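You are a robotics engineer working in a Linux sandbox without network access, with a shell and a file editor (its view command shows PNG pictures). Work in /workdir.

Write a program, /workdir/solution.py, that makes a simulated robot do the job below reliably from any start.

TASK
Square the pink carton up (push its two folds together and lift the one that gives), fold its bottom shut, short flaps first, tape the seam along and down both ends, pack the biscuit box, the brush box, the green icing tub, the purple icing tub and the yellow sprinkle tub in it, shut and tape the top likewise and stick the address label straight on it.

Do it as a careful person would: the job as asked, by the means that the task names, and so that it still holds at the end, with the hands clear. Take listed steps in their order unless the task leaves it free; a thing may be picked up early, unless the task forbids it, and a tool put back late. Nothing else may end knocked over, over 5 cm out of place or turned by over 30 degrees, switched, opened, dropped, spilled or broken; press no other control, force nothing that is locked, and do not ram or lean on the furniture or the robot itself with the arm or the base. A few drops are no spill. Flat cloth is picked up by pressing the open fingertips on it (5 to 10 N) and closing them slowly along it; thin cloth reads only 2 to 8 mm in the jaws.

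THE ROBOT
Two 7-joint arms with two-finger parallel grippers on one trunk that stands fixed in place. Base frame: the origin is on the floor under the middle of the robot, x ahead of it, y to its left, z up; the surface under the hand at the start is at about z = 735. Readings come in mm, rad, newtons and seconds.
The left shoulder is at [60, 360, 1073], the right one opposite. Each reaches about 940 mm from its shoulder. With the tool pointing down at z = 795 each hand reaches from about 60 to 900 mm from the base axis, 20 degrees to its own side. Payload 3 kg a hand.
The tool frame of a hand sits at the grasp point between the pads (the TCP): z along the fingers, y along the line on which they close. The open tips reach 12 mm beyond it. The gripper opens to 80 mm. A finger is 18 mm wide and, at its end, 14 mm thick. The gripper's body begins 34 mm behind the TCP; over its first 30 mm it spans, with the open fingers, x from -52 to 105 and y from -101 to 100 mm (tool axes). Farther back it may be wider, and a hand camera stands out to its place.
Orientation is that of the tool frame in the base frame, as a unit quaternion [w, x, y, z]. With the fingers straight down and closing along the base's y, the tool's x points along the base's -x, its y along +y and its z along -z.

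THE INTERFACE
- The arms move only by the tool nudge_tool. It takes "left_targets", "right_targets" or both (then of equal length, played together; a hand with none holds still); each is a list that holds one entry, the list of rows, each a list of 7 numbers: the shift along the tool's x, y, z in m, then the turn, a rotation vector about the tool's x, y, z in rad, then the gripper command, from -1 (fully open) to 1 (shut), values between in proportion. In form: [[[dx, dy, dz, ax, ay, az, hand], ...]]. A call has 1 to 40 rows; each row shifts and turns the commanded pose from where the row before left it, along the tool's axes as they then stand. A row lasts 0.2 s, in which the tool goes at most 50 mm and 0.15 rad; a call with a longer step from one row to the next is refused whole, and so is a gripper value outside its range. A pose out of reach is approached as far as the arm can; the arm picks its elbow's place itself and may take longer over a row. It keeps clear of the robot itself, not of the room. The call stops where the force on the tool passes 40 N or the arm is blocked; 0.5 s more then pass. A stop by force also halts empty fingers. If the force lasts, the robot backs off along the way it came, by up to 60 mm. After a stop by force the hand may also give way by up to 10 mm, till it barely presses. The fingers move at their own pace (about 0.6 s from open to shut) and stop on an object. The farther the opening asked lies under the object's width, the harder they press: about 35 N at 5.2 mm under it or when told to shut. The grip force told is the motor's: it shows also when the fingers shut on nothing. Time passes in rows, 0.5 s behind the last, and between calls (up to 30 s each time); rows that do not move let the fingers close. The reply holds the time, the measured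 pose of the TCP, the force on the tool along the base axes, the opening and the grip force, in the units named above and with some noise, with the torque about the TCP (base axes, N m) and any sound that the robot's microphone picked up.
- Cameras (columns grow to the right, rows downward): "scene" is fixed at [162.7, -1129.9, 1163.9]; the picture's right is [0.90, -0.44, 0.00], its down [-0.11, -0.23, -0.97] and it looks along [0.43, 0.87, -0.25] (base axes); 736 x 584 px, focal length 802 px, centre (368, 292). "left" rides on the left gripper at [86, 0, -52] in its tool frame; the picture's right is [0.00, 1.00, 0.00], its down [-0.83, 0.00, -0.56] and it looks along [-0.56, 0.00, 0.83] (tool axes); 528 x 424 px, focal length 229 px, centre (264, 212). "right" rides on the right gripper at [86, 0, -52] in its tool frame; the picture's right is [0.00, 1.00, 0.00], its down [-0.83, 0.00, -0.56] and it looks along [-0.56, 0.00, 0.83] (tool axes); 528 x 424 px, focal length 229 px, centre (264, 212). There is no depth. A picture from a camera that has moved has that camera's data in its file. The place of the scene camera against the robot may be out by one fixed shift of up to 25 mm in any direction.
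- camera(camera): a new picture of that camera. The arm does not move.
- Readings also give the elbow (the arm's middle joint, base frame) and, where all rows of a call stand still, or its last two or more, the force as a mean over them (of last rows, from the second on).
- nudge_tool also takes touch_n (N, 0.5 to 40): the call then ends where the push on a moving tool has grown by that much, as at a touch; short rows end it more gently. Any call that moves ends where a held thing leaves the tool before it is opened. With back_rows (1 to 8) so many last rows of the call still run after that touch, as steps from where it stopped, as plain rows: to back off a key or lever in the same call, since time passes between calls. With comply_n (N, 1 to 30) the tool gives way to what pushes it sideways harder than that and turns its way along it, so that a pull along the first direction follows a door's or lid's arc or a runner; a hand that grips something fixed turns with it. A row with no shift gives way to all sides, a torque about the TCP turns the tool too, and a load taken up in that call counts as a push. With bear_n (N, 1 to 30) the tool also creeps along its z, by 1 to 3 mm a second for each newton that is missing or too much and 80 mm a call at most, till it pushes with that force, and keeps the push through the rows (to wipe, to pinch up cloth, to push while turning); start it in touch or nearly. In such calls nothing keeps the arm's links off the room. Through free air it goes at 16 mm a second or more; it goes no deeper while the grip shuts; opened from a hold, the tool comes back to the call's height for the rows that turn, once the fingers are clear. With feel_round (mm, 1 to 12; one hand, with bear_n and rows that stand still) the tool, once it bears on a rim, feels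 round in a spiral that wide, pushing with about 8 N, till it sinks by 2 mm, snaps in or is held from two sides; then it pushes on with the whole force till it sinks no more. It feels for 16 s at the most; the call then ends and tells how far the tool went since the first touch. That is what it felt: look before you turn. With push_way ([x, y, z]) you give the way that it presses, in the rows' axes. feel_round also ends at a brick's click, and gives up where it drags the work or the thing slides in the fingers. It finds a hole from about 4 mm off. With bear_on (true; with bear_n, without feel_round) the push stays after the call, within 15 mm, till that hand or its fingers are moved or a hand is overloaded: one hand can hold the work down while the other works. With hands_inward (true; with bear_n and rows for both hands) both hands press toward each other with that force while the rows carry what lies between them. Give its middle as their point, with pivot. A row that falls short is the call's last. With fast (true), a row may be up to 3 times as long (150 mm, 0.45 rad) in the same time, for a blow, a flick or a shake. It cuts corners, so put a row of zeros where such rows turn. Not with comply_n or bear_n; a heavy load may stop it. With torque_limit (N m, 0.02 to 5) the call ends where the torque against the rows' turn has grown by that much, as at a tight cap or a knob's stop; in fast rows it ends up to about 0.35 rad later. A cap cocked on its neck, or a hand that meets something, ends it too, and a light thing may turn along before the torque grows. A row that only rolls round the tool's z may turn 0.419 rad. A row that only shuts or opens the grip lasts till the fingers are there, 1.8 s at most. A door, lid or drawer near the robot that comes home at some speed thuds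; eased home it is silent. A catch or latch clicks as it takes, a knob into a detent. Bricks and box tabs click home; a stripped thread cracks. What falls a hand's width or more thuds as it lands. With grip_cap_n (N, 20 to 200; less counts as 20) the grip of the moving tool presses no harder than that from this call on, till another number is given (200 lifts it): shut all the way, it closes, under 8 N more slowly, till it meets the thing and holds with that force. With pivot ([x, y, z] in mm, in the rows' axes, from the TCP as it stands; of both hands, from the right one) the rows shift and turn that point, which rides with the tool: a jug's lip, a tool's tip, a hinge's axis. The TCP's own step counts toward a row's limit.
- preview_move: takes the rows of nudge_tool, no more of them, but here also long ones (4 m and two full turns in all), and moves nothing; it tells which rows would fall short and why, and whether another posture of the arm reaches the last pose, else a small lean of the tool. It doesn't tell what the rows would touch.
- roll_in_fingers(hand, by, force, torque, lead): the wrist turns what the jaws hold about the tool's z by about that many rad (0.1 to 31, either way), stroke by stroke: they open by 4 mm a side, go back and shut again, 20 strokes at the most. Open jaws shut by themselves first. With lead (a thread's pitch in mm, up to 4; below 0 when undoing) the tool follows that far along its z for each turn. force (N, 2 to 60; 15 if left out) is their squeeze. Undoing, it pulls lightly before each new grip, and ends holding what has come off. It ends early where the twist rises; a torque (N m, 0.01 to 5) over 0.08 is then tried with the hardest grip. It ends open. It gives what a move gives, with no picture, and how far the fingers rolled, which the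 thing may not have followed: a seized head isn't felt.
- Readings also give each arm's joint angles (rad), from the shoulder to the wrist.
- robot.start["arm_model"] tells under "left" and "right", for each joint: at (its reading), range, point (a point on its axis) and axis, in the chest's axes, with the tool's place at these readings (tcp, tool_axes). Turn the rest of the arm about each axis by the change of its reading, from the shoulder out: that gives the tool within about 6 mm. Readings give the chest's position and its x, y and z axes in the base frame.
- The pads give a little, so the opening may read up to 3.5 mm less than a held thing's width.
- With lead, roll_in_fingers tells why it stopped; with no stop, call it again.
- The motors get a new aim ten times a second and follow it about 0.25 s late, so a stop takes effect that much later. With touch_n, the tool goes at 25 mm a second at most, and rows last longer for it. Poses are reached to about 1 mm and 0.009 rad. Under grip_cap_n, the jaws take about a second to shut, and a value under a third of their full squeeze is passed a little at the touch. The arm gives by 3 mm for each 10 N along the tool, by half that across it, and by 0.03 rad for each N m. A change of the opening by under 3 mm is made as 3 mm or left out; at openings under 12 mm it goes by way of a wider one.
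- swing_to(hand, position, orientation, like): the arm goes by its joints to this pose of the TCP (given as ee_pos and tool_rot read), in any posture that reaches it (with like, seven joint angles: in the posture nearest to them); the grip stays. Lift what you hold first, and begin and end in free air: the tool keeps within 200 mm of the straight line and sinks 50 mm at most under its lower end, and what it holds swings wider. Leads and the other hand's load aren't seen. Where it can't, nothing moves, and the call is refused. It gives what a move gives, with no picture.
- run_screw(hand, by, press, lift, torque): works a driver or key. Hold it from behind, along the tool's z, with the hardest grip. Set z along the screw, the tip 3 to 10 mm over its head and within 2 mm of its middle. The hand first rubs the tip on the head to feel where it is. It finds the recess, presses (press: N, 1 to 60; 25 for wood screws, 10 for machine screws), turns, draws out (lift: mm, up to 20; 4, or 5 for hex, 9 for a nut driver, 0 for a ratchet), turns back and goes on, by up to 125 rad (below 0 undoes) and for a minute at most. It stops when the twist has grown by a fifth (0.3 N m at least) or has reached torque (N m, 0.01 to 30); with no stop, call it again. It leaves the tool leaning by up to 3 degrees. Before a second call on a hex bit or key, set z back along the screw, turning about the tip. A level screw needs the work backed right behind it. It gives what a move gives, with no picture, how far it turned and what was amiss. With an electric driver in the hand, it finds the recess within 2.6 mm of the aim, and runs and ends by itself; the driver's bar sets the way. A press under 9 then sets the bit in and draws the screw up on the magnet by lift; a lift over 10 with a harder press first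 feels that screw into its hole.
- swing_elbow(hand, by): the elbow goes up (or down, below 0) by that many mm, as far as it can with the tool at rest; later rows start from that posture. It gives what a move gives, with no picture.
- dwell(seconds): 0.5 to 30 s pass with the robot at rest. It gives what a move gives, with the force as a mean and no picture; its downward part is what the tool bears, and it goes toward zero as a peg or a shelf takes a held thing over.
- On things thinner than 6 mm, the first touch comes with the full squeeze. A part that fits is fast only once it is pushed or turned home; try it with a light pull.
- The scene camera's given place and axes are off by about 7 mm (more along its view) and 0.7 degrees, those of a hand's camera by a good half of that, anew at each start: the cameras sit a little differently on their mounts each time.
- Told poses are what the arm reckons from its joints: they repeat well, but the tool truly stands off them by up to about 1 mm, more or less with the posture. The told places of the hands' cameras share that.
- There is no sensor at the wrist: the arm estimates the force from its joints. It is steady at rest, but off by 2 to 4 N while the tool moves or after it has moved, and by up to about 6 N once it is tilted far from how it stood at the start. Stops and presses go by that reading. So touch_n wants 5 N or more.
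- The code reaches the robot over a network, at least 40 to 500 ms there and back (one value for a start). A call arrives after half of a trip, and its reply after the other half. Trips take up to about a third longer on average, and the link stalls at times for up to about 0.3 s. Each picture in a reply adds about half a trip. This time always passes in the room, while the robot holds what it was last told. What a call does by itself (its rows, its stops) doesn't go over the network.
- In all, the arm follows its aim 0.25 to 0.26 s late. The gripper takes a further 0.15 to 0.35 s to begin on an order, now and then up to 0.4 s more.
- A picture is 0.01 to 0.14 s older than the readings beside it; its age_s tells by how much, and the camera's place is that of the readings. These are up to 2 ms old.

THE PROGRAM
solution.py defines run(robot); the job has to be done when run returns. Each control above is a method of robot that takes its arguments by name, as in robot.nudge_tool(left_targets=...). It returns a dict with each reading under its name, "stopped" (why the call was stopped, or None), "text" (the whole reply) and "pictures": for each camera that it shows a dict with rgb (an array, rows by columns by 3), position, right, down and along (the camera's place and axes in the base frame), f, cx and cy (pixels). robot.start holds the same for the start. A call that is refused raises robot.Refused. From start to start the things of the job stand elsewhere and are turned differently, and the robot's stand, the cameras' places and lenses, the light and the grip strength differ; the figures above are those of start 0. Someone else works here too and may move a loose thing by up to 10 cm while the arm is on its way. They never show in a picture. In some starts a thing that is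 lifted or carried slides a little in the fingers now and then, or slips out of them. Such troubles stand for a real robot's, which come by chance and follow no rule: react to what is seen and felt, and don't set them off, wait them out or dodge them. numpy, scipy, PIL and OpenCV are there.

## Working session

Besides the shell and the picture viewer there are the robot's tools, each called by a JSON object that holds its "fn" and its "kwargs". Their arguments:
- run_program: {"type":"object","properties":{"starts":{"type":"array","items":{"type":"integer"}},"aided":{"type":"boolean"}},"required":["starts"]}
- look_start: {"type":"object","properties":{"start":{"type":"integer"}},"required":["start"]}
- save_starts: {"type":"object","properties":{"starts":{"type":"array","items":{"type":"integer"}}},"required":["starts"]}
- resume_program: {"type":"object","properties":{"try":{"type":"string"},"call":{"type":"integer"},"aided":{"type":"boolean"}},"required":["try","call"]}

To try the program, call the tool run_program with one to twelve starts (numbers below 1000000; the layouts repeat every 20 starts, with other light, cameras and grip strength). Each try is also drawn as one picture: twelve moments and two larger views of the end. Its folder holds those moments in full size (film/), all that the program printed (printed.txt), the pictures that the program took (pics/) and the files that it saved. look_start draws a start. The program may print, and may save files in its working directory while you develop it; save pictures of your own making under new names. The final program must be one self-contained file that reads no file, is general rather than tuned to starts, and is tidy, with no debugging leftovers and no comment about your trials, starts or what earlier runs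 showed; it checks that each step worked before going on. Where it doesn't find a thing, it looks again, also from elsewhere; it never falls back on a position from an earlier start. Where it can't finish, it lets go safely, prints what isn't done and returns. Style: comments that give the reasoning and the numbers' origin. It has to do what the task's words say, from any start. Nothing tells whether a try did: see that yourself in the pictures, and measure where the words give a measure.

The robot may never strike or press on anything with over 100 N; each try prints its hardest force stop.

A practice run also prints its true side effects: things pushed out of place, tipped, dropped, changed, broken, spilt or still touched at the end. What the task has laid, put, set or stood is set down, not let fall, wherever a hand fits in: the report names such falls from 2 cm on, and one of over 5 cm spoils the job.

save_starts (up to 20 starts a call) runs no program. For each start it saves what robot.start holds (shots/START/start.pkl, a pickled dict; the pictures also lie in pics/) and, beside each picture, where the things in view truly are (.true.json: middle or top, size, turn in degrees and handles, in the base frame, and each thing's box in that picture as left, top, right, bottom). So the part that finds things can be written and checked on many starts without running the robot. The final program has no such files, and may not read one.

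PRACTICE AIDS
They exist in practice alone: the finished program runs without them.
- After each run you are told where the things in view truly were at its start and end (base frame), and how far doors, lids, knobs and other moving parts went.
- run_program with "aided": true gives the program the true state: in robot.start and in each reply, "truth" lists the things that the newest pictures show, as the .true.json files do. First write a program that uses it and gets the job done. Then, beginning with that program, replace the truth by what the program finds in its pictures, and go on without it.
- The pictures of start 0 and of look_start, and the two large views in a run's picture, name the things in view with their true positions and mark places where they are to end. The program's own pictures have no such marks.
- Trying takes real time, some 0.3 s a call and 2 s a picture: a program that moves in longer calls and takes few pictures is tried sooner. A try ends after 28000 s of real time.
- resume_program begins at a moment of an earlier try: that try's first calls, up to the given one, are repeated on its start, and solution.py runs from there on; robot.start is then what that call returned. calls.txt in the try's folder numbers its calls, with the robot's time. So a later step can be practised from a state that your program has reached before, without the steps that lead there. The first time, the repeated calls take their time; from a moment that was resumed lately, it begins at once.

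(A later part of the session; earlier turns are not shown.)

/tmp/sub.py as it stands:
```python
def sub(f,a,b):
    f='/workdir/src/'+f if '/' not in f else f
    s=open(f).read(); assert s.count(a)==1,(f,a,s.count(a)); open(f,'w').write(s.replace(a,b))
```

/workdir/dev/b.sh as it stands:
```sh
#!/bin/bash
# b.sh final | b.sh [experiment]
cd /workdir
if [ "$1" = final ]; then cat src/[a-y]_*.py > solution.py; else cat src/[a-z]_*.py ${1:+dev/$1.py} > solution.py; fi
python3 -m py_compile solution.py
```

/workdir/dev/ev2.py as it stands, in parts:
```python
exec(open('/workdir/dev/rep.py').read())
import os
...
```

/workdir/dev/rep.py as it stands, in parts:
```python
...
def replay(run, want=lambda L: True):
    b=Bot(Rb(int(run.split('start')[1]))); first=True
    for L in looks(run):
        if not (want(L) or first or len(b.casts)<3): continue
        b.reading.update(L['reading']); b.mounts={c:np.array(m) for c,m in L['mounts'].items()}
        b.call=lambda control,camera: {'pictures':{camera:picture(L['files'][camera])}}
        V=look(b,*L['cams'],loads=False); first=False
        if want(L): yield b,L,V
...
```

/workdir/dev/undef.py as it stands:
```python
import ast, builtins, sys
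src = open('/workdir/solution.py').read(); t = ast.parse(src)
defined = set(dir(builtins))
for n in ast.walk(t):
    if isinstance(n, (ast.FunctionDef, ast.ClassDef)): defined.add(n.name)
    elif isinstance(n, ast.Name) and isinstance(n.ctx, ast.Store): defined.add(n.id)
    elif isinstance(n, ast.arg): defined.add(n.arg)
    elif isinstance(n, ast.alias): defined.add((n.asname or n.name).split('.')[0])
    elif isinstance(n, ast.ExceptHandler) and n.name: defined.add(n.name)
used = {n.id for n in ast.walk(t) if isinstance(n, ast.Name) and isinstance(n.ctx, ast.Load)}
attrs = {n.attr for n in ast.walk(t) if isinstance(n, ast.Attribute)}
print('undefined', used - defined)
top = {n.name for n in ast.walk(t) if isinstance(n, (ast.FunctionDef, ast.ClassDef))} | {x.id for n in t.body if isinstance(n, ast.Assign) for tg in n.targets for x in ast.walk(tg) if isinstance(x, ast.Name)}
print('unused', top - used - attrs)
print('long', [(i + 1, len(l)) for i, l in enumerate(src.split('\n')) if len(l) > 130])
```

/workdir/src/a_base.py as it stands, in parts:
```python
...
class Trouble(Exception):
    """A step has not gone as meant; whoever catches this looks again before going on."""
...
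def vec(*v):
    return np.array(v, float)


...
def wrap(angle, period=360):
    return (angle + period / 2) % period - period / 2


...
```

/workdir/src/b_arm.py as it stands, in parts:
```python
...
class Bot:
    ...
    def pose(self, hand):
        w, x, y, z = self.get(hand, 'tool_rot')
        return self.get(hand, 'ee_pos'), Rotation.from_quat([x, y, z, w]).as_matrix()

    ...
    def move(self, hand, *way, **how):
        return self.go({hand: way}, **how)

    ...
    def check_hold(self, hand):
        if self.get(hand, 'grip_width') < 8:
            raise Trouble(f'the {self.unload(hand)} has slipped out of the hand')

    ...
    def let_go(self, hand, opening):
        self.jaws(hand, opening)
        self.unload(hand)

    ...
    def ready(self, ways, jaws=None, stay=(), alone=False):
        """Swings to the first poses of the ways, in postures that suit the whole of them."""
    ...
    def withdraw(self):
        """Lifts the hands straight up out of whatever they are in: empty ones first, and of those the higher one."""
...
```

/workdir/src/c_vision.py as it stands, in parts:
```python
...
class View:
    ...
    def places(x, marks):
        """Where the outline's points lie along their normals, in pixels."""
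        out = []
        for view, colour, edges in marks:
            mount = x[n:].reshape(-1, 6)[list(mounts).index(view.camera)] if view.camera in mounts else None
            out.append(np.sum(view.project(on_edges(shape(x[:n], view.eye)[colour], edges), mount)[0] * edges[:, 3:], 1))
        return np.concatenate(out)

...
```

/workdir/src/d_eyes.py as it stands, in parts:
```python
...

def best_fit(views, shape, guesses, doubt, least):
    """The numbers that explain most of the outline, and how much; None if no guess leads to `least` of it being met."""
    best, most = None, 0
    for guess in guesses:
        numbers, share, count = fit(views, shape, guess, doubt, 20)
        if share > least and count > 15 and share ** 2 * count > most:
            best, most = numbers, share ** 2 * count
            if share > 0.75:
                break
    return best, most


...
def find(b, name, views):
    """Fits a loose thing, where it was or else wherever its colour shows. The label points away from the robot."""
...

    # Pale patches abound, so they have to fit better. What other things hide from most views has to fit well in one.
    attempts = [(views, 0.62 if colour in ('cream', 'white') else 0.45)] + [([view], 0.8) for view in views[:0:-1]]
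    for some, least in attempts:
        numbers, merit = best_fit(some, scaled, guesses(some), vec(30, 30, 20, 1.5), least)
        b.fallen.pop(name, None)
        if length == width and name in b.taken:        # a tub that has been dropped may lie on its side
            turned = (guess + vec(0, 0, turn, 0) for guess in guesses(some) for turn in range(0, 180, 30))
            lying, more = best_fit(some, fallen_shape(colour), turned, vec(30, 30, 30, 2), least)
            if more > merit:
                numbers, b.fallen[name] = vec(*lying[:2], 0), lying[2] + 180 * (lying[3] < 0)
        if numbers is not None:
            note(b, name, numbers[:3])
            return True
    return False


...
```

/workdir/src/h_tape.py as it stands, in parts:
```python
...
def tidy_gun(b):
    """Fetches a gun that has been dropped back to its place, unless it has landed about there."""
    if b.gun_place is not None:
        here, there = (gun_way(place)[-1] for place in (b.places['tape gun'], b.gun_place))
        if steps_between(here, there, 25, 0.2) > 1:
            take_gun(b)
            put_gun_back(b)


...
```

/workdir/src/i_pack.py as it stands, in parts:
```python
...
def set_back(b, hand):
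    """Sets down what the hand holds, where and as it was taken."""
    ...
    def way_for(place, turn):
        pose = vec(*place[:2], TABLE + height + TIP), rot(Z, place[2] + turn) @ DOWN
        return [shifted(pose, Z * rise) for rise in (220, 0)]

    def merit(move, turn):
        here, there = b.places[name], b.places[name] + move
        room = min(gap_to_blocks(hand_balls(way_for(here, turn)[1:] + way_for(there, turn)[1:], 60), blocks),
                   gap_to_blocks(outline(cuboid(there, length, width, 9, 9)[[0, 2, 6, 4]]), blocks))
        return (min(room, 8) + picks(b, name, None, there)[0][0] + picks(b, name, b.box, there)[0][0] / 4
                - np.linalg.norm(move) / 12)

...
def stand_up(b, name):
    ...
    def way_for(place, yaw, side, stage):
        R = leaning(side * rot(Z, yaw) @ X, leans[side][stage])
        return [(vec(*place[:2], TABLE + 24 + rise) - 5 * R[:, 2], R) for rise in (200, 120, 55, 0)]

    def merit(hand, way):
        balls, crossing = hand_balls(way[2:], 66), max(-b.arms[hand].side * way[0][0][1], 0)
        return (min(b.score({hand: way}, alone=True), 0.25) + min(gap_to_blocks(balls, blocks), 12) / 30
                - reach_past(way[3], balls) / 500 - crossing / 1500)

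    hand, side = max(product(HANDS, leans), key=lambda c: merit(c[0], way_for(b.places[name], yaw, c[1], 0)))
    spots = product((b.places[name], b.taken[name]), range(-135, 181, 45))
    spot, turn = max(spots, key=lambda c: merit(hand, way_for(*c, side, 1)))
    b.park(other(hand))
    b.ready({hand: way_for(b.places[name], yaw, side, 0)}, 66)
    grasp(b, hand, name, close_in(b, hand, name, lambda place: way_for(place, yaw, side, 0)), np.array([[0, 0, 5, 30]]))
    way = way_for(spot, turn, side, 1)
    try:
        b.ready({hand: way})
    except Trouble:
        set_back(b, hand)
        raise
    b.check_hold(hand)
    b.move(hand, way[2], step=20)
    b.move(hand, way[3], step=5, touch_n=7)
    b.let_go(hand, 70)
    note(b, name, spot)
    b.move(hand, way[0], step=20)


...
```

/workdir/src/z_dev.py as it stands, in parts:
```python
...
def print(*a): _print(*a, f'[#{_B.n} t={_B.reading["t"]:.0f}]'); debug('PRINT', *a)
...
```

{"fn": "run_program", "kwargs": {"starts": [0,5,14,3,11,18], "aided": true}}

```text
start 0: the program ran to its end; ended at 385 s after 204 calls; force stops 0; side effects: none; picture: runs/090_start0/film.png
truly, at the start (base frame, mm): pink carton middle [586.0, -56.0, 737.0], turned -108.0 degrees; biscuit box middle [786.0, 44.0, 752.0], turned -62.0 degrees; pink carton inside top [544.0, -42.0, 813.0], turned -108.0 degrees; brush box middle [792.0, -124.0, 745.0], turned -71.0 degrees; green icing tub middle [752.0, -253.0, 753.0], turned -94.0 degrees; purple icing tub middle [564.0, 355.0, 753.0], turned -59.0 degrees; yellow sprinkle tub middle [658.0, 207.0, 753.0], turned 125.0 degrees; address label middle [811.0, 202.0, 810.0], turned -84.0 degrees; pink carton back wall middle [540.0, -199.0, 746.0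], turned to 178.0 degrees (shut 90.0, open 0.0); pink carton right wall middle [531.0, -228.0, 739.0], turned to 2.0 degrees (shut 90.0, open 0.0); pink carton back bottom flap middle [456.0, -171.0, 746.0], turned to 0.0 degrees (shut 90.0, open 0.0); pink carton right bottom flap middle [450.0, -201.0, 739.0], turned to -0.0 degrees (shut 90.0, open 0.0); pink carton back top flap middle [625.0, -226.0, 746.0], turned to 0.0 degrees (shut 90.0, open 0.0); pink carton right top flap middle [612.0, -253.0, 739.0], turned to -0.0 degrees (shut 90.0, open 0.0); red tape gun middle [636.0, -384.0, 764.0], turned 3.0 degrees; pink carton front bottom flap middle [502.0, -29.0, 737.0], turned to 0.0 degrees (shut 90.0, open 0.0)
truly, at the end (base frame, mm): 
truly, parts that move: pink carton back wall turns from 90 (shut) to 0 (open) degrees: 178 at the start, 178 to 178 on the way, 178 at the end; pink carton right wall turns from 90 (shut) to 0 (open) degrees: 2 at the start, 2 to 2 on the way, 2 at the end; pink carton back bottom flap turns from 90 (shut) to 0 (open) degrees: 0 at the start, 0 to 0 on the way, 0 at the end; pink carton right bottom flap turns from 90 (shut) to 0 (open) degrees: -0 at the start, -0 to -0 on the way, -0 at the end; pink carton back top flap turns from 90 (shut) to 0 (open) degrees: 0 at the start, 0 to 0 on the way, 0 at the end; pink carton right top flap turns from 90 (shut) to 0 (open) degrees: -0 at the start, -0 to -0 on the way, -0 at the end; pink carton front bottom flap turns from 90 (shut) to 0 (open) degrees: 0 at the start, 0 to 0 on the way, 0 at the end; pink carton left bottom flap turns from 90 (shut) to 0 (open) degrees: 0 at the start, 0 to 0 on the way, 0 at the end
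laid green icing tub [ 757.6 -219.7] lid yaw -88 [#31 t=59]
survey [ 767.6 -224.     0. ] {'green icing tub': np.float64(92.54563941652326)} 88 [#36 t=65]
close [ 767.3 -224.2    0. ] True true [769.0, -225.0, 758.0] 88 [#45 t=81]
While green icing tub: stood up. [#62 t=120]
close [ 769.2 -224.     0. ] False true [770.0, -224.0, 753.0] 0 [#76 t=140]
laid purple icing tub [560.3 365.6] lid yaw -152 [#96 t=182]
survey [555.6 367.    0. ] {'purple icing tub': np.float64(207.74521832493258)} 88 [#101 t=186]
close [558.4 365.2   0. ] True true [558.0, 367.0, 759.0] 88 [#110 t=204]
While purple icing tub: stood up. [#127 t=239]
close [556.6 364.1  -2.4] False true [557.0, 366.0, 753.0] 0 [#141 t=262]
laid yellow sprinkle tub [625.  210.4] lid yaw 132 [#158 t=297]
survey [620.6 211.8   0. ] {'yellow sprinkle tub': np.float64(225.92629338761293)} 88 [#163 t=302]
close [621.8 213.3   0. ] True true [622.0, 212.0, 759.0] 88 [#172 t=319]
While yellow sprinkle tub: stood up. [#189 t=357]
close [653.6 205.2  -3.1] False true None None [#203 t=381]
The carton is packed, taped and labelled. [#204 t=384]

start 5: the program ran to its end; ended at 451 s after 278 calls; force stops 0; side effects: none; picture: runs/090_start5/film.png
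truly, at the start (base frame, mm): pink carton middle [582.0, 13.0, 737.0], turned -93.0 degrees; biscuit box middle [791.0, 118.0, 752.0], turned 52.0 degrees; pink carton inside top [538.0, 15.0, 813.0], turned -93.0 degrees; brush box middle [781.0, -79.0, 745.0], turned -85.0 degrees; green icing tub middle [745.0, -205.0, 753.0], turned -90.0 degrees; purple icing tub middle [542.0, 406.0, 753.0], turned -15.0 degrees; yellow sprinkle tub middle [443.0, 236.0, 753.0], turned -104.0 degrees; address label middle [642.0, 274.0, 810.0], turned -82.0 degrees; label feeder middle [668.0, 278.0, 772.0], turned -82.0 degrees; pink carton back wall middle [575.0, -137.0, 746.0], turned to 178.0 degrees (shut 90.0, open 0.0); pink carton right wall middle [574.0, -167.0, 739.0], turned to 2.0 degrees (shut 90.0, open 0.0); pink carton back top flap middle [664.0, -141.0, 746.0], turned to 0.0 degrees (shut 90.0, open 0.0); red tape gun middle [594.0, -317.0, 764.0], turned 4.0 degrees; pink carton back bottom flap middle [486.0, -132.0, 746.0], turned to 0.0 degrees (shut 90.0, open 0.0); pink carton right bottom flap middle [489.0, -163.0, 739.0], turned to -0.0 degrees (shut 90.0, open 0.0); pink carton left wall middle [584.0, 43.0, 743.0], turned to 2.0 degrees (shut 90.0, open 0.0)
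truly, at the end (base frame, mm): pink carton middle [583.0, 14.0, 737.0], turned -93.0 degrees; biscuit box middle [791.0, 118.0, 752.0], turned 52.0 degrees; pink carton inside top [538.0, 16.0, 813.0], turned -93.0 degrees; brush box middle [781.0, -79.0, 745.0], turned -85.0 degrees; green icing tub middle [743.0, -201.0, 753.0], turned -69.0 degrees; purple icing tub middle [524.0, 427.0, 753.0], turned 39.0 degrees; yellow sprinkle tub middle [451.0, 207.0, 753.0], turned -157.0 degrees; address label middle [642.0, 274.0, 810.0], turned -82.0 degrees; red tape gun middle [594.0, -317.0, 764.0], turned 4.0 degrees; label feeder middle [668.0, 278.0, 772.0], turned -82.0 degrees; pink carton right bottom flap middle [488.0, -161.0, 739.0], turned to 0.0 degrees (shut 90.0, open 0.0); pink carton back bottom flap middle [486.0, -131.0, 746.0], turned to 0.0 degrees (shut 90.0, open 0.0); pink carton right wall middle [573.0, -166.0, 739.0], turned to 2.0 degrees (shut 90.0, open 0.0); pink carton back wall middle [574.0, -136.0, 746.0], turned to 178.0 degrees (shut 90.0, open 0.0)
truly, parts that move: pink carton back wall turns from 90 (shut) to 0 (open) degrees: 178 at the start, 178 to 178 on the way, 178 at the end; pink carton right wall turns from 90 (shut) to 0 (open) degrees: 2 at the start, 2 to 2 on the way, 2 at the end; pink carton back top flap turns from 90 (shut) to 0 (open) degrees: 0 at the start, 0 to 0.5 on the way, 0.4 at the end; pink carton back bottom flap turns from 90 (shut) to 0 (open) degrees: 0 at the start, 0 to 0 on the way, 0 at the end; pink carton right bottom flap turns from 90 (shut) to 0 (open) degrees: -0 at the start, -0 to -0 on the way, 0 at the end; pink carton left wall turns from 90 (shut) to 0 (open) degrees: 2 at the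 start, 2 to 2 on the way, 2 at the end; pink carton front top flap turns from 90 (shut) to 0 (open) degrees: 0 at the start, 0 to 0 on the way, 0 at the end; pink carton left bottom flap turns from 90 (shut) to 0 (open) degrees: 0 at the start, 0 to 0 on the way, 0 at the end
laid green icing tub [ 711.2 -212.2] lid yaw 69 [#32 t=57]
survey [ 726.1 -209.     0. ] {'green icing tub': np.float64(72.7879516205693)} 88 [#37 t=62]
close [ 725. -210.    0.] True true [726.0, -208.0, 759.0] 88 [#46 t=74]
While green icing tub: stood up. [#65 t=112]
close [ 742.5 -203.2    0.8] False true [743.0, -201.0, 753.0] 0 [#79 t=129]
laid purple icing tub [531.9 423.2] lid yaw 159 [#99 t=170]
survey [524.2 419.6   0. ] {'purple icing tub': np.float64(329.5435937872104)} 88 [#104 t=174]
close [527.6 429.6   0. ] True true [530.0, 427.0, 759.0] 88 [#115 t=188]
While purple icing tub: stood up. [#133 t=220]
close [526.3 427.8   0.6] False true [524.0, 427.0, 753.0] 0 [#147 t=240]
laid yellow sprinkle tub [463.2 204.4] lid yaw 101 [#164 t=271]
survey [459.3 209.    0. ] {'yellow sprinkle tub': np.float64(98.84989820760492)} 88 [#169 t=276]
close [464.8 211.4   0. ] True true [464.0, 210.0, 759.0] 88 [#177 t=290]
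While yellow sprinkle tub: the yellow sprinkle tub is not between the fingers. [#191 t=311]
close [463.5 210.3   0. ] True true [462.0, 208.0, 758.0] 88 [#205 t=331]
While yellow sprinkle tub: the yellow sprinkle tub is not between the fingers. [#218 t=351]
close [461.7 210.4   0. ] True true [461.0, 207.0, 759.0] 88 [#232 t=371]
While yellow sprinkle tub: the yellow sprinkle tub is not between the fingers. [#245 t=391]
close [455.4 207.5   0. ] True true [457.0, 207.0, 759.0] 88 [#259 t=412]
While yellow sprinkle tub: stood up. [#276 t=445]
Not done: yellow sprinkle tub. [#276 t=445]

start 14: the program ran to its end; ended at 912 s after 666 calls; force stops 0; side effects: none; picture: runs/090_start14/film.png
truly, at the start (base frame, mm): pink carton middle [415.0, 15.0, 737.0], turned -90.0 degrees; biscuit box middle [661.0, 51.0, 752.0], turned 150.0 degrees; pink carton inside top [370.0, 15.0, 813.0], turned -90.0 degrees; brush box middle [590.0, -120.0, 745.0], turned -90.0 degrees; green icing tub middle [623.0, -237.0, 753.0], turned -70.0 degrees; purple icing tub middle [318.0, 321.0, 753.0], turned -89.0 degrees; yellow sprinkle tub middle [319.0, 161.0, 753.0], turned 170.0 degrees; address label middle [530.0, 245.0, 810.0], turned -90.0 degrees; carton leaflet middle [769.0, -245.0, 868.0], turned -90.0 degrees; label feeder middle [556.0, 245.0, 772.0], turned -90.0 degrees; pink carton back top flap middle [504.0, -135.0, 746.0], turned to 0.0 degrees (shut 90.0, open 0.0); pink carton right top flap middle [500.0, -165.0, 739.0], turned to -0.0 degrees (shut 90.0, open 0.0); pink carton left top flap middle [500.0, 45.0, 743.0], turned to 0.0 degrees (shut 90.0, open 0.0); pink carton left wall middle [415.0, 45.0, 743.0], turned to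 2.0 degrees (shut 90.0, open 0.0); pink carton front top flap middle [504.0, 15.0, 737.0], turned to 0.0 degrees (shut 90.0, open 0.0); red tape gun middle [454.0, -386.0, 764.0], turned 10.0 degrees
truly, at the end (base frame, mm): pink carton middle [415.0, 15.0, 737.0], turned -90.0 degrees; biscuit box middle [661.0, 51.0, 752.0], turned 150.0 degrees; pink carton inside top [370.0, 15.0, 813.0], turned -90.0 degrees; brush box middle [590.0, -120.0, 745.0], turned -90.0 degrees; green icing tub middle [614.0, -242.0, 753.0], turned -8.0 degrees; purple icing tub middle [318.0, 321.0, 753.0], turned -89.0 degrees; yellow sprinkle tub middle [269.0, 156.0, 753.0], turned 168.0 degrees; address label middle [530.0, 245.0, 810.0], turned -90.0 degrees; label feeder middle [556.0, 245.0, 772.0], turned -90.0 degrees; red tape gun middle [454.0, -386.0, 764.0], turned 10.0 degrees; pink carton right top flap middle [500.0, -165.0, 739.0], turned to -0.0 degrees (shut 90.0, open 0.0); pink carton right wall middle [415.0, -165.0, 739.0], turned to 2.0 degrees (shut 90.0, open 0.0); pink carton back top flap middle [504.0, -135.0, 746.0], turned to 0.0 degrees (shut 90.0, open 0.0); carton leaflet middle [769.0, -245.0, 868.0], turned -90.0 degrees; pink carton back wall middle [415.0, -135.0, 746.0], turned to 178.0 degrees (shut 90.0, open 0.0); pink carton right bottom flap middle [330.0, -165.0, 739.0], turned to -0.0 degrees (shut 90.0, open 0.0)
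truly, parts that move: pink carton back top flap turns from 90 (shut) to 0 (open) degrees: 0 at the start, 0 to 0 on the way, 0 at the end; pink carton right top flap turns from 90 (shut) to 0 (open) degrees: -0 at the start, -0 to -0 on the way, -0 at the end; pink carton left top flap turns from 90 (shut) to 0 (open) degrees: 0 at the start, 0 to 0 on the way, 0 at the end; pink carton left wall turns from 90 (shut) to 0 (open) degrees: 2 at the start, 2 to 2 on the way, 2 at the end; pink carton front top flap turns from 90 (shut) to 0 (open) degrees: 0 at the start, 0 to 0 on the way, 0 at the end; pink carton back wall turns from 90 (shut) to 0 (open) degrees: 178 at the start, 178 to 178 on the way, 178 at the end; pink carton right wall turns from 90 (shut) to 0 (open) degrees: 2 at the start, 2 to 2 on the way, 2 at the end; pink carton right bottom flap turns from 90 (shut) to 0 (open) degrees: -0 at the start, -0 to -0 on the way, -0 at the end
laid green icing tub [ 633.  -252.9] lid yaw 162 [#31 t=51]
survey [ 628.9 -260.6    0. ] {'green icing tub': np.float64(161.48380714878022)} 88 [#36 t=55]
close [ 629.2 -259.     0. ] True true [627.0, -259.0, 759.0] 88 [#45 t=69]
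While green icing tub: stood up. [#62 t=102]
close [ 618.8 -235.5    0. ] True true [619.0, -235.0, 753.0] 0 [#76 t=120]
While green icing tub: stood up. [#98 t=156]
close [ 615.1 -238.2    0. ] True true [618.0, -237.0, 759.0] 88 [#112 t=171]
While green icing tub: stood up. [#129 t=202]
close [ 616.5 -242.4    2.9] False true [614.0, -242.0, 753.0] 0 [#143 t=221]
While purple icing tub: the arms find no way to their places. [#229 t=364]
close [319.9 321.    0.7] False true [318.0, 321.0, 753.0] 0 [#243 t=379]
laid yellow sprinkle tub [269.9 150.8] lid yaw 98 [#260 t=411]
survey [266.3 149.    0. ] {'yellow sprinkle tub': np.float64(279.1080988390572)} 88 [#265 t=418]
close [270.3 153.9   0. ] True true [268.0, 155.0, 759.0] 88 [#276 t=432]
While yellow sprinkle tub: the arms find no way to their places. [#341 t=551]
close [270.4 154.3   0. ] True true [268.0, 156.0, 758.0] 88 [#357 t=573]
While yellow sprinkle tub: the arms find no way to their places. [#422 t=690]
close [270.7 152.7   0. ] True true [268.0, 154.0, 758.0] 88 [#438 t=712]
While yellow sprinkle tub: the arms find no way to their places. [#505 t=836]
close [269.4 152.    0. ] True true [267.0, 153.0, 758.0] 88 [#521 t=857]
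While yellow sprinkle tub: stood up. [#548 t=900]
Not done: yellow sprinkle tub. [#548 t=900]

start 3: the program ran to its end; ended at 388 s after 203 calls; force stops 0; side effects: none; picture: runs/090_start3/film.png
truly, at the start (base frame, mm): biscuit box middle [783.0, 119.0, 752.0], turned 71.0 degrees; pink carton inside top [532.0, 60.0, 813.0], turned -108.0 degrees; brush box middle [743.0, -155.0, 745.0], turned -101.0 degrees; green icing tub middle [659.0, -251.0, 753.0], turned -113.0 degrees; purple icing tub middle [682.0, 390.0, 753.0], turned -175.0 degrees; yellow sprinkle tub middle [530.0, 249.0, 753.0], turned 26.0 degrees; address label middle [728.0, 268.0, 810.0], turned -99.0 degrees; pink carton back wall middle [529.0, -96.0, 746.0], turned to 178.0 degrees (shut 90.0, open 0.0); pink carton back top flap middle [614.0, -123.0, 746.0], turned to 0.0 degrees (shut 90.0, open 0.0); pink carton right wall middle [520.0, -125.0, 739.0], turned to 2.0 degrees (shut 90.0, open 0.0); pink carton right top flap middle [601.0, -150.0, 739.0], turned to -0.0 degrees (shut 90.0, open 0.0); pink carton back bottom flap middle [445.0, -69.0, 746.0], turned to 0.0 degrees (shut 90.0, open 0.0); pink carton right bottom flap middle [439.0, -99.0, 739.0], turned to -0.0 degrees (shut 90.0, open 0.0); red tape gun middle [611.0, -379.0, 764.0], turned 4.0 degrees; pink carton front top flap middle [659.0, 20.0, 737.0], turned to 0.0 degrees (shut 90.0, open 0.0); pink carton left bottom flap middle [503.0, 101.0, 743.0], turned to 0.0 degrees (shut 90.0, open 0.0)
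truly, at the end (base frame, mm): pink carton middle [577.0, 47.0, 737.0], turned -109.0 degrees; biscuit box middle [783.0, 119.0, 752.0], turned 71.0 degrees; pink carton inside top [534.0, 61.0, 813.0], turned -109.0 degrees; brush box middle [743.0, -155.0, 745.0], turned -101.0 degrees; green icing tub middle [655.0, -198.0, 753.0], turned -43.0 degrees; purple icing tub middle [639.0, 393.0, 753.0], turned 158.0 degrees; yellow sprinkle tub middle [473.0, 291.0, 753.0], turned 119.0 degrees; address label middle [728.0, 268.0, 810.0], turned -99.0 degrees; pink carton left bottom flap middle [506.0, 103.0, 743.0], turned to 0.0 degrees (shut 90.0, open 0.0); pink carton front bottom flap middle [493.0, 76.0, 737.0], turned to 0.0 degrees (shut 90.0, open 0.0); pink carton left wall middle [586.0, 76.0, 743.0], turned to 2.0 degrees (shut 90.0, open 0.0); label feeder middle [754.0, 264.0, 772.0], turned -99.0 degrees; pink carton left top flap middle [667.0, 48.0, 743.0], turned to 0.0 degrees (shut 90.0, open 0.0); pink carton front top flap middle [661.0, 18.0, 737.0], turned to 0.0 degrees (shut 90.0, open 0.0); red tape gun middle [611.0, -379.0, 764.0], turned 4.0 degrees; pink carton back bottom flap middle [444.0, -66.0, 746.0], turned to 0.0 degrees (shut 90.0, open 0.0)
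truly, parts that move: pink carton back wall turns from 90 (shut) to 0 (open) degrees: 178 at the start, 178 to 178 on the way, 178 at the end; pink carton back top flap turns from 90 (shut) to 0 (open) degrees: 0 at the start, 0 to 0.4 on the way, 0.4 at the end; pink carton right wall turns from 90 (shut) to 0 (open) degrees: 2 at the start, 2 to 2 on the way, 2 at the end; pink carton right top flap turns from 90 (shut) to 0 (open) degrees: -0 at the start, -0 to -0 on the way, 0 at the end; pink carton back bottom flap turns from 90 (shut) to 0 (open) degrees: 0 at the start, 0 to 0 on the way, 0 at the end; pink carton right bottom flap turns from 90 (shut) to 0 (open) degrees: -0 at the start, -0 to -0 on the way, -0 at the end; pink carton front top flap turns from 90 (shut) to 0 (open) degrees: 0 at the start, 0 to 0 on the way, 0 at the end; pink carton left bottom flap turns from 90 (shut) to 0 (open) degrees: 0 at the start, 0 to 0 on the way, 0 at the end
laid green icing tub [ 651.  -200.7] lid yaw -45 [#31 t=57]
survey [ 663.  -201.6    0. ] {'green icing tub': np.float64(130.97576255345052)} 88 [#36 t=63]
close [ 660.1 -198.9    0. ] True true [660.0, -198.0, 759.0] 88 [#45 t=78]
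While green icing tub: stood up. [#62 t=116]
close [ 654.6 -199.3   -0.6] False true [655.0, -198.0, 753.0] 0 [#76 t=137]
laid purple icing tub [640.5 402.9] lid yaw -12 [#95 t=181]
survey [645.  393.4   0. ] {'purple icing tub': np.float64(247.22593617567424)} 88 [#100 t=188]
close [641.7 393.6   0. ] True true [641.0, 394.0, 759.0] 88 [#109 t=206]
While purple icing tub: stood up. [#126 t=243]
close [638.7 392.5  -1.1] False true [639.0, 393.0, 753.0] 180 [#140 t=266]
laid yellow sprinkle tub [469.3 289.1] lid yaw 72 [#157 t=304]
survey [475.6 291.2   0. ] {'yellow sprinkle tub': np.float64(251.20466477898884)} 88 [#162 t=310]
close [473.5 292.6   0. ] True true [474.0, 292.0, 759.0] 88 [#171 t=327]
While yellow sprinkle tub: stood up. [#188 t=362]
close [475.1 291.4  -0.9] False true [473.0, 291.0, 753.0] 0 [#202 t=386]
The carton is packed, taped and labelled. [#203 t=388]

start 11: the program ran to its end; ended at 158 s after 74 calls; force stops 0; side effects: none; picture: runs/090_start11/film.png
truly, at the start (base frame, mm): pink carton middle [644.0, 20.0, 737.0], turned -98.0 degrees; biscuit box middle [847.0, 70.0, 752.0], turned -22.0 degrees; pink carton inside top [600.0, 26.0, 813.0], turned -98.0 degrees; brush box middle [799.0, -85.0, 745.0], turned -105.0 degrees; green icing tub middle [801.0, -210.0, 753.0], turned -62.0 degrees; purple icing tub middle [530.0, 242.0, 753.0], turned 12.0 degrees; yellow sprinkle tub middle [503.0, 333.0, 753.0], turned 116.0 degrees; address label middle [695.0, 291.0, 810.0], turned -97.0 degrees; pink carton back bottom flap middle [534.0, -116.0, 746.0], turned to 0.0 degrees (shut 90.0, open 0.0); pink carton right bottom flap middle [534.0, -146.0, 739.0], turned to -0.0 degrees (shut 90.0, open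 0.0); pink carton back wall middle [622.0, -129.0, 746.0], turned to 178.0 degrees (shut 90.0, open 0.0); pink carton right wall middle [618.0, -159.0, 739.0], turned to 2.0 degrees (shut 90.0, open 0.0); pink carton back top flap middle [710.0, -142.0, 746.0], turned to 0.0 degrees (shut 90.0, open 0.0); pink carton front bottom flap middle [556.0, 33.0, 737.0], turned to 0.0 degrees (shut 90.0, open 0.0); pink carton left bottom flap middle [565.0, 62.0, 743.0], turned to 0.0 degrees (shut 90.0, open 0.0); red tape gun middle [638.0, -387.0, 764.0], turned 6.0 degrees
truly, at the end (base frame, mm): biscuit box middle [847.0, 70.0, 752.0], turned -22.0 degrees; pink carton inside top [600.0, 26.0, 813.0], turned -98.0 degrees; brush box middle [799.0, -85.0, 745.0], turned -105.0 degrees; green icing tub middle [812.0, -213.0, 758.0], turned 90.0 degrees; purple icing tub middle [530.0, 242.0, 753.0], turned 12.0 degrees; yellow sprinkle tub middle [503.0, 333.0, 753.0], turned 116.0 degrees; address label middle [695.0, 291.0, 810.0], turned -97.0 degrees; red tape gun middle [638.0, -387.0, 764.0], turned 6.0 degrees; pink carton right bottom flap middle [534.0, -146.0, 739.0], turned to -0.0 degrees (shut 90.0, open 0.0); pink carton back bottom flap middle [534.0, -116.0, 746.0], turned to 0.0 degrees (shut 90.0, open 0.0); label feeder middle [721.0, 287.0, 772.0], turned -97.0 degrees; pink carton right wall middle [618.0, -159.0, 739.0], turned to 2.0 degrees (shut 90.0, open 0.0)
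truly, parts that move: pink carton back bottom flap turns from 90 (shut) to 0 (open) degrees: 0 at the start, 0 to 0 on the way, 0 at the end; pink carton right bottom flap turns from 90 (shut) to 0 (open) degrees: -0 at the start, -0 to -0 on the way, -0 at the end; pink carton back wall turns from 90 (shut) to 0 (open) degrees: 178 at the start, 178 to 178 on the way, 178 at the end; pink carton right wall turns from 90 (shut) to 0 (open) degrees: 2 at the start, 2 to 2 on the way, 2 at the end; pink carton back top flap turns from 90 (shut) to 0 (open) degrees: 0 at the start, 0 to 0 on the way, 0 at the end; pink carton front bottom flap turns from 90 (shut) to 0 (open) degrees: 0 at the start, 0 to 0 on the way, 0 at the end; pink carton left bottom flap turns from 90 (shut) to 0 (open) degrees: 0 at the start, 0 to 0 on the way, 0 at the end; pink carton left wall turns from 90 (shut) to 0 (open) degrees: 2 at the start, 2 to 2 on the way, 2 at the end
laid green icing tub [ 813.8 -223.5] lid yaw -178 [#31 t=69]
survey [ 812.6 -214.3    0. ] {'green icing tub': np.float64(183.8266552194199)} 88 [#36 t=74]
While green icing tub: a pose was out of reach. [#42 t=89]
While green icing tub: a pose was out of reach. [#52 t=111]
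While green icing tub: a pose was out of reach. [#62 t=131]
While green icing tub: a pose was out of reach. [#72 t=151]
Not done: green icing tub, purple icing tub, yellow sprinkle tub. [#72 t=151]

start 18: the program ran to its end; ended at 118 s after 77 calls; force stops 0; side effects: kit purple is still touched; kit green was dropped, not set down; green icing tub was let fall 5 cm into its place; picture: runs/090_start18/film.png
truly, at the start (base frame, mm): pink carton middle [507.0, -26.0, 737.0], turned -92.0 degrees; biscuit box middle [736.0, 146.0, 752.0], turned 76.0 degrees; pink carton inside top [462.0, -25.0, 813.0], turned -92.0 degrees; brush box middle [713.0, -104.0, 745.0], turned -96.0 degrees; green icing tub middle [726.0, -247.0, 753.0], turned -1.0 degrees; purple icing tub middle [403.0, 214.0, 753.0], turned -36.0 degrees; yellow sprinkle tub middle [437.0, 345.0, 753.0], turned -63.0 degrees; address label middle [551.0, 240.0, 810.0], turned -113.0 degrees; red tape gun middle [560.0, -368.0, 764.0], turned 6.0 degrees; pink carton back top flap middle [590.0, -180.0, 746.0], turned to 0.0 degrees (shut 90.0, open 0.0); label feeder middle [575.0, 230.0, 772.0], turned -113.0 degrees; pink carton back wall middle [501.0, -176.0, 746.0], turned to 178.0 degrees (shut 90.0, open 0.0); pink carton right wall middle [500.0, -207.0, 739.0], turned to 2.0 degrees (shut 90.0, open 0.0); pink carton right bottom flap middle [415.0, -203.0, 739.0], turned to -0.0 degrees (shut 90.0, open 0.0); pink carton back bottom flap middle [412.0, -173.0, 746.0], turned to 0.0 degrees (shut 90.0, open 0.0); pink carton front top flap middle [596.0, -30.0, 737.0], turned to 0.0 degrees (shut 90.0, open 0.0)
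truly, at the end (base frame, mm): pink carton middle [507.0, -26.0, 737.0], turned -92.0 degrees; biscuit box middle [736.0, 146.0, 752.0], turned 76.0 degrees; pink carton inside top [462.0, -25.0, 813.0], turned -92.0 degrees; brush box middle [713.0, -104.0, 745.0], turned -96.0 degrees; green icing tub middle [787.0, -281.0, 753.0], turned 157.0 degrees; purple icing tub middle [581.0, 420.0, 1254.0], turned 96.0 degrees; yellow sprinkle tub middle [437.0, 345.0, 753.0], turned -63.0 degrees; address label middle [551.0, 240.0, 810.0], turned -113.0 degrees; label feeder middle [575.0, 230.0, 772.0], turned -113.0 degrees; pink carton left bottom flap middle [423.0, 7.0, 743.0], turned to 0.0 degrees (shut 90.0, open 0.0); pink carton left wall middle [508.0, 4.0, 743.0], turned to 2.0 degrees (shut 90.0, open 0.0); pink carton front bottom flap middle [418.0, -23.0, 737.0], turned to 0.0 degrees (shut 90.0, open 0.0); pink carton left top flap middle [593.0, 0.0, 743.0], turned to 0.0 degrees (shut 90.0, open 0.0); pink carton front top flap middle [596.0, -30.0, 737.0], turned to 0.0 degrees (shut 90.0, open 0.0)
truly, parts that move: pink carton back top flap turns from 90 (shut) to 0 (open) degrees: 0 at the start, 0 to 0 on the way, 0 at the end; pink carton back wall turns from 90 (shut) to 0 (open) degrees: 178 at the start, 178 to 178 on the way, 178 at the end; pink carton right wall turns from 90 (shut) to 0 (open) degrees: 2 at the start, 2 to 2 on the way, 2 at the end; pink carton right bottom flap turns from 90 (shut) to 0 (open) degrees: -0 at the start, -0 to -0 on the way, -0 at the end; pink carton back bottom flap turns from 90 (shut) to 0 (open) degrees: 0 at the start, 0 to 0 on the way, 0 at the end; pink carton front top flap turns from 90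 (shut) to 0 (open) degrees: 0 at the start, 0 to 0 on the way, 0 at the end; pink carton left wall turns from 90 (shut) to 0 (open) degrees: 2 at the start, 2 to 2 on the way, 2 at the end; pink carton left bottom flap turns from 90 (shut) to 0 (open) degrees: 0 at the start, 0 to 0 on the way, 0 at the end
laid green icing tub [ 739.  -258.8] lid yaw -24 [#31 t=50]
survey [ 785.7 -281.1    0.5] {} 180 [#36 t=56]
close [ 789.2 -278.7    0.7] False true [787.0, -281.0, 753.0] 180 [#45 t=75]
While purple icing tub: stopped (left hand): the arm was blocked (forearm on something outside); the commanded pose is now the measured one. [#60 t=100]
While purple icing tub: the purple icing tub is not seen. [#66 t=111]
While purple icing tub: the purple icing tub is not seen. [#68 t=113]
While purple icing tub: the purple icing tub is not seen. [#70 t=115]
Not done: purple icing tub, yellow sprinkle tub. [#70 t=115]
While clearing the hands: the arms find no way to their places. [#71 t=117]
```

```bash
cd /workdir; grep -h "find .*tub\|PRINT close" runs/090_start14/log.txt | sed -n '12,26p' | cut -c1-200; echo; grep -A22 "PRINT close \[464" runs/090_start5/log.txt | cut -c1-170 | head -24; echo; grep -B8 -m1 "out of reach\." runs/090_start11/log.txt | cut -c1-200; echo; grep -B8 -m1 "PRINT laid" runs/090_start18/log.txt | cut -c1-200;  grep -B8 -m1 "PRINT While purple" runs/090_start18/log.txt | cut -c1-200
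```

```text
   #45 find green icing tub [ 629. -259.    0.] 0.48/21 0.48/21 0.17/7 0.93/51 err [ 2.2 -0.  -0. ] 
PRINT close [ 629.2 -259.     0. ] True true [627.0, -259.0, 759.0] 88
   #49 find green icing tub [ 626. -260.    0.] 0.57/23 0.57/23 0.92/46 err [-1.3 -0.6 -0. ] 
   #51 find green icing tub [ 625. -260.    0.] 0.64/28 0.64/28 0.92/46 err [-1.6 -0.7 -0. ] 
   #53 find green icing tub [ 625. -260.    0.] 0.40/21 0.44/23 0.42/22 0.82/42 err [-2.1 -0.6 -0. ] 
   #67 find green icing tub [ 619. -236.    0.] 0.73/82 0.75/84 0.75/84 0.75/84 0.53/49 0.49/47 0.54/52 0.47/45 0.50/48 0.54/52 0.53/49 0.48/47 0.51/49 0.49/47 0.50/48 0.53/51 0.51/48 0.53/51 0.48/46 
   #67 find purple icing tub [315. 313.  -0.] 0.76/32 err [-2.5 -8.2  0. ] BAD
   #67 find yellow sprinkle tub [316. 156.  -0.] 0.85/40 err [-3.3 -4.7  0. ] 
   #72 find green icing tub [ 618. -236.    0.] 0.84/32 0.70/26 0.68/25 0.59/20 0.61/22 0.75/27 0.78/29 err [-1.3 -1.  -0. ] 
   #74 find green icing tub [ 618. -236.    0.] 0.68/26 0.68/26 0.63/29 0.55/24 0.45/19 0.47/20 0.58/26 0.67/31 0.65/30 0.59/26 0.47/20 0.49/21 0.67/30 0.67/31 err [-0.7 -1.3 -0. ] 
   #76 find green icing tub [ 619. -235.    0.] 0.64/28 0.64/28 0.59/33 0.61/34 0.53/29 0.59/33 0.62/35 0.61/34 0.59/33 0.62/35 0.49/27 0.61/34 0.62/35 0.61/34 err [-0.2 -0.5 -0. ] 
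PRINT close [ 618.8 -235.5    0. ] True true [619.0, -235.0, 753.0] 0
   #80 find green icing tub [ 620. -236.    0.] 1.00/38 0.53/20 0.56/20 0.53/20 0.51/20 0.56/22 0.59/23 0.47/18 0.58/21 0.53/20 0.51/20 0.56/22 0.54/21 err [ 1.4 -1.3 -0. ] 
   #82 find green icing tub [ 621. -237.    0.] 1.00/38 0.36/16 0.36/15 0.47/21 0.38/18 0.41/19 0.38/18 0.47/21 0.33/14 0.40/18 0.40/19 0.39/18 0.40/19 err [ 1.9 -1.6 -0. ] 
   #84 find green icing tub [ 621. -236.    0.] 1.00/38 0.42/23 0.35/18 0.44/24 0.42/23 0.44/24 0.44/24 0.44/24 0.35/18 0.42/23 0.40/22 0.44/24 0.42/23 err [ 1.9 -1.2 -0. ] 

PRINT close [464.8 211.4   0. ] True true [464.0, 210.0, 759.0] 88
#178 292s trial< R[ 465  211 1012] F[1 1 0] w66.1
#179 296s travel<ready R[ 580 -420 1200] F[ 1  1 -1] w66.1
#180 297s ready<stand_up L[ 580  420 1200] F[0 0 0] w65.5
#181 300s travel<ready L[464 211 964] F[0 0 0] w65.5
#182 300s close_in<stand_up L[464 212 964] F[0 0 0] w65.5
   #183 find yellow sprinkle tub [464. 210.   0.] 0.35/14 0.33/13 0.54/26 0.47/23 0.91/39 err [-0.1  0.3 -0. ] 
#184 302s close_in<stand_up L[462 209 884] F[ 0 -1  0] w65.5
   #185 find yellow sprinkle tub [463. 210.   0.] 0.30/13 0.30/13 0.48/24 0.48/24 0.89/42 err [-1.1 -0.2 -0. ] 
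#186 303s close_in<stand_up L[462 209 819] F[ 1 -1  0] w65.5
   #187 find yellow sprinkle tub [462. 209.   0.] 0.37/19 0.38/20 0.42/21 0.42/21 0.90/47 err [-1.7 -0.7 -0. ] 
#188 304s grasp<stand_up L[461 208 819] F[ 0 -2 -1] w65.5
#189 307s grasp<stand_up L[461 208 764] F[ 0 -2  0] w65.5
#190 309s jaws<take L[461 208 764] F[0 0 0] w35.5
#191 311s jaws<take L[461 208 764] F[0 0 0] w65.5
PRINT While yellow sprinkle tub: the yellow sprinkle tub is not between the fingers.
#192 314s lift<withdraw L[461 208 944] F[ 1 -1 -1] w65.5
#193 316s travel<ready L[ 480  300 1140] F[-1  0 -1] w65.5
#194 318s travel<ready R[ 479 -300 1140] F[ 0  2 -1] w66.1
   #197 carton [587. 118. -93.   2.] 0.93/489 err [-1.1 -1.2 -0.2  0. ] true [] 
   #197 find green icing tub [ 742. -202.   -1.] 0.62/75 0.63/76 0.63/76 0.52/57 0.52/57 0.49/49 0.50/53 0.51/52 0.49/49 0.51/56 0.52/57 0.49/49 0.50/53 0.53/54 0.49/49 0
   #197 find purple icing tub [524. 426.   1.] 0.78/53 0.55/34 0.52/38 0.47/34 0.51/36 0.56/34 0.57/35 0.55/34 0.52/38 0.49/35 0.51/37 0.56/34 0.57/35 0.49/30 0.48/35 0.4
   #197 find yellow sprinkle tub [458. 208.   0.] 0.47/35 0.47/35 0.50/37 0.45/33 0.66/44 0.52/38 0.86/62 err [-3.6  0.1 -0. ] 

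#37 80s travel<ready L[ 580  420 1200] F[0 0 0] w79.9
   ready score -1.37
#38 82s ready<trial R[ 480 -300 1140] F[0 2 0] w65.7
#39 85s travel<ready R[ 720 -214 1012] F[-2  2 -1] w65.7
#40 87s close_in<trial R[ 720 -214 1011] F[-2  2 -1] w65.7
   #41 find green icing tub [ 810. -213.    0.] 0.82/31 0.86/37 err [-1.8 -0.5 -0. ] 
#42 89s close_in<trial R[ 778 -215  945] F[-2  1 -1] w65.7
   >> right hand out of reach, approached as far as the arm can: row 4 (row 4: the arm is stretched; short by 19.0 mm and 0.0 rad)
PRINT While green icing tub: a pose was out of reach.

#25 35s jaws<take R[ 722 -244  759] F[0 3 3] w46.5
#26 38s grasp<lay_down R[ 723 -245  959] F[2 2 2] w46.5
#27 42s travel<ready R[ 741 -260  966] F[-2  1 -3] w46.5
#28 44s lay_down<trial R[ 742 -260  821] F[-3  1 -2] w46.5
#29 46s lay_down<trial R[ 742 -260  809] F[-2  1 -2] w46.5
   >> stopped in row 4 (right hand): the force on the tool changed by as much as was asked; the commanded pose now lies on the row's line, as far along as the tool got
#30 48s jaws<let_go R[ 741 -260  809] F[-2  2 -2] w69.6
#31 50s lay_down<trial R[ 742 -260  967] F[-2  4 -3] w69.6
PRINT laid green icing tub [ 739.  -258.8] lid yaw -24
   #55 find purple icing tub [404. 214.  -2.] 1.00/36 err [1.5 0.2 0. ] 
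#56 90s grasp<lay_down L[403 212 813] F[ 2 -3 -1] w66.0
#57 93s grasp<lay_down L[403 211 759] F[ 2 -2 -1] w66.0
#58 95s jaws<take L[403 211 758] F[ 3 -2 -1] w46.5
#59 98s grasp<lay_down L[402 212 959] F[ 2 -2 -4] w46.5
#60 100s travel<ready L[389 230 958] F[ 2 -1  0] w46.5
   >> the left forearm leant on something, up to 14 N
   >> stopped (left hand): the arm was blocked (forearm on something outside); the commanded pose is now the measured one
PRINT While purple icing tub: stopped (left hand): the arm was blocked (forearm on something outside); the commanded pose is now the measured one.
```

```bash
cd /workdir; grep -B1 "PRINT close \[46\|PRINT close \[641" runs/090_start5/log.txt runs/090_start3/log.txt | cut -c1-220 | grep find; cat > /tmp/ed.py <<'E'
exec(open('/tmp/sub.py').read())
sub('d_eyes.py', "def best_fit(views, shape, guesses, doubt, least):", "def best_fit(views, shape, guesses, doubt, least, enough=0.75):")
sub('d_eyes.py', "            if share > 0.75:\n", "            if share > enough:\n")
sub('d_eyes.py', """vec(30, 30, 30, 2), least)
            if more > merit:
""", """vec(30, 30, 30, 2), least, 0.9)
            if more > 1.6 * merit:                     # from near by the right shape explains three times as much
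""")
sub('i_pack.py', """    spot, turn = max(spots, key=lambda c: merit(hand, way_for(*c, side, 1)))
""", """    spot, turn = max(spots, key=lambda c: merit(hand, way_for(*c, side, 1)) - abs(wrap(c[1] - yaw)) / 1500)
""")
sub('i_pack.py', """        b.ready({hand: way})
    except Trouble:
        set_back(b, hand)
        raise
    b.check_hold(hand)
    b.move(hand, way[2], step=20)
    b.move(hand, way[3], step=5, touch_n=7)
    b.let_go(hand, 70)
""", """        b.ready({hand: way})
        b.check_hold(hand)
        b.move(hand, way[2], step=20)
        if b.move(hand, way[3], step=5, touch_n=7) and b.aim[hand][0][2] > way[3][0][2] + 10:
            raise Trouble(f'the hand meets something as it stands the {name} up')
    except Trouble:
        b.withdraw()
        set_back(b, hand)
        raise
    b.let_go(hand, 70)
""")
E
python3 /tmp/ed.py
cat > /tmp/l4.py <<'E'
exec(open('/workdir/dev/rep.py').read())
import re
for run in ('090_start0','090_start5','090_start3','090_start14','089_start9'):
    want={int(m[1]) for m in re.finditer(r'close .*\[#(\d+) ',open(f'/workdir/runs/{run}/printed.txt').read())}
    for b,L,V in replay(run, lambda L: L['n'] in want):
        c=[(np.linalg.norm(vec(*t['centre'])-b.pose(L['cams'][0])[0]),n) for n,t in L['truth'].items() if n.endswith('tub')]
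        if not c: continue
        name=min(c)[1]; t=L['truth'][name]
        b.taken[name]=0; b.places[name]=vec(*t['centre'][:2],0)+vec(2,-2,0); t0=time.time()
        ok=find(b,name,V); print(run,L['n'],name[:6],ok,b.places[name][:2]-t['centre'][:2],'fallen',round(wrap(b.fallen[name])) if name in b.fallen else None,'tilt',t['tilt'],'yaw',t['yaw'],round(time.time()-t0,1))
E
python3 /tmp/l4.py
```

```text
runs/090_start5/log.txt-   #177 find yellow sprinkle tub [465. 211.   0.] 0.48/22 0.52/24 0.82/46 err [ 0.8  1.4 -0. ] 
runs/090_start5/log.txt-   #205 find yellow sprinkle tub [463. 210.   0.] 0.46/21 0.46/21 0.85/47 err [ 1.5  2.3 -0. ] 
runs/090_start5/log.txt-   #232 find yellow sprinkle tub [462. 210.   0.] 0.43/20 0.41/19 0.80/44 err [0.7 3.4 0. ] BAD
runs/090_start3/log.txt-   #109 find purple icing tub [642. 394.   0.] 0.52/23 0.52/23 0.85/47 err [ 0.7 -0.4 -0. ] 
090_start0 45 green  True [-1.7  0.8] fallen -87 tilt 88 yaw -176.0 0.6
090_start0 76 green  True [-0.8  0. ] fallen None tilt 0 yaw -34.0 0.3
090_start0 110 purple True [ 0.2 -1.5] fallen -150 tilt 88 yaw 118.0 0.3
090_start0 141 purple True [-0.4 -1.8] fallen None tilt 0 yaw -101.0 0.3
090_start0 172 yellow True [-0.3  1.1] fallen 133 tilt 88 yaw -136.0 0.1
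090_start5 46 green  True [-0.9 -1.9] fallen 73 tilt 88 yaw -10.0 0.2
090_start5 79 green  True [-0.4 -2.2] fallen None tilt 0 yaw -69.0 0.3
090_start5 115 purple True [-2.4  2.6] fallen 159 tilt 88 yaw 79.0 0.3
090_start5 147 purple True [2.2 0.8] fallen None tilt 0 yaw 39.0 0.3
090_start5 177 yellow True [-0.1 -0.5] fallen 103 tilt 88 yaw 9.0 0.1
090_start5 205 yellow True [ 0.6 -0.1] fallen 96 tilt 88 yaw 2.0 0.1
090_start5 232 yellow True [-0.   0.7] fallen 90 tilt 88 yaw -4.0 0.1
090_start5 259 yellow True [-1.7  0.5] fallen 84 tilt 88 yaw -9.0 0.3
090_start3 45 green  True [ 0.2 -1. ] fallen -45 tilt 88 yaw -132.0 0.3
090_start3 76 green  True [-0.4 -1.3] fallen None tilt 0 yaw -43.0 0.3
090_start3 109 purple True [ 0.7 -0.3] fallen -13 tilt 88 yaw -107.0 0.3
090_start3 140 purple True [-0.5  0. ] fallen None tilt 180 yaw 158.0 0.3
090_start3 171 yellow True [-0.4  0.6] fallen 70 tilt 88 yaw 161.0 0.1
090_start3 202 yellow True [2.1 0.4] fallen None tilt 0 yaw 119.0 0.3
090_start14 45 green  True [ 2.2 -0. ] fallen 163 tilt 88 yaw 71.0 0.1
090_start14 76 green  True [-1.9 -1.6] fallen None tilt 0 yaw -107.0 0.3
090_start14 112 green  True [-2.9 -1.2] fallen -179 tilt 88 yaw 92.0 0.3
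090_start14 143 green  True [ 2.5 -0.4] fallen None tilt 0 yaw -8.0 0.3
090_start14 243 purple True [1.9 0. ] fallen None tilt 0 yaw -89.0 0.3
090_start14 276 yellow True [ 2.3 -1.1] fallen 99 tilt 88 yaw 8.0 0.2
090_start14 357 yellow True [ 2.4 -1.7] fallen 99 tilt 88 yaw 9.0 0.2
090_start14 438 yellow True [ 2.7 -1.3] fallen 101 tilt 88 yaw 11.0 0.2
090_start14 521 yellow True [ 2.4 -1. ] fallen 101 tilt 88 yaw 11.0 0.2
089_start9 40 green  True [ 0.8 -0.7] fallen None tilt 0 yaw -66.0 0.3
089_start9 128 purple True [ 1.4 -0. ] fallen None tilt 0 yaw 124.0 0.3
089_start9 161 yellow True [ 0.5 -0.3] fallen 155 tilt 88 yaw -125.0 0.1
089_start9 192 yellow True [1.4 1. ] fallen None tilt 0 yaw 13.0 0.3
```

```bash
cd /workdir; cat > /tmp/ed.py <<'E'
exec(open('/tmp/sub.py').read())
sub('h_tape.py', """    if b.gun_place is not None:
        here, there""", """    if 'tape gun' not in b.blocks:
        print('The tape gun has been dropped and is not seen, so it is not put back.')
    elif b.gun_place is not None:
        here, there""")
E
python3 /tmp/ed.py; dev/b.sh; python3 dev/undef.py | head -2; timeout 550 python3 dev/fake.py 3:0 5:0.02 | grep -v "^==" | tail -12 | cut -c1-200; dev/b.sh final; python3 dev/undef.py; cp solution.py dev/final_v2.py
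```

```text
undefined set()
unused {'_', '__init__'}
   route left -18 4 ['lay', 'park', 'rest'] [ 580.  420. 1200.] [ 0.2 -0.1 -0.3  1.9 -0.   1.4 -0.1] [ 576.    2. 1185.]
   route left -18 4 ['lay', 'park', 'rest'] [ 580.  420. 1200.] [-0.4 -0.1  0.3  1.9  0.   1.4 -0.1] [ 576.    2. 1185.]
   route left -18 4 ['lay', 'park', 'rest'] [ 580.  420. 1200.] [ 0.4 -0.1 -0.5  1.9 -0.1  1.4 -0.1] [ 576.    2. 1185.]
While taping the bottom: fake stop.
While packing the green icing tub: fake stop.
moved
While packing the brush box: the hand meets something above the brush box.
While packing the brush box: the hand meets something above the brush box.
moved
While taping the top: fake stop.
While sticking the label on: fake stop.
The carton is packed, taped and labelled.
undefined set()
unused {'__init__'}
long []
```

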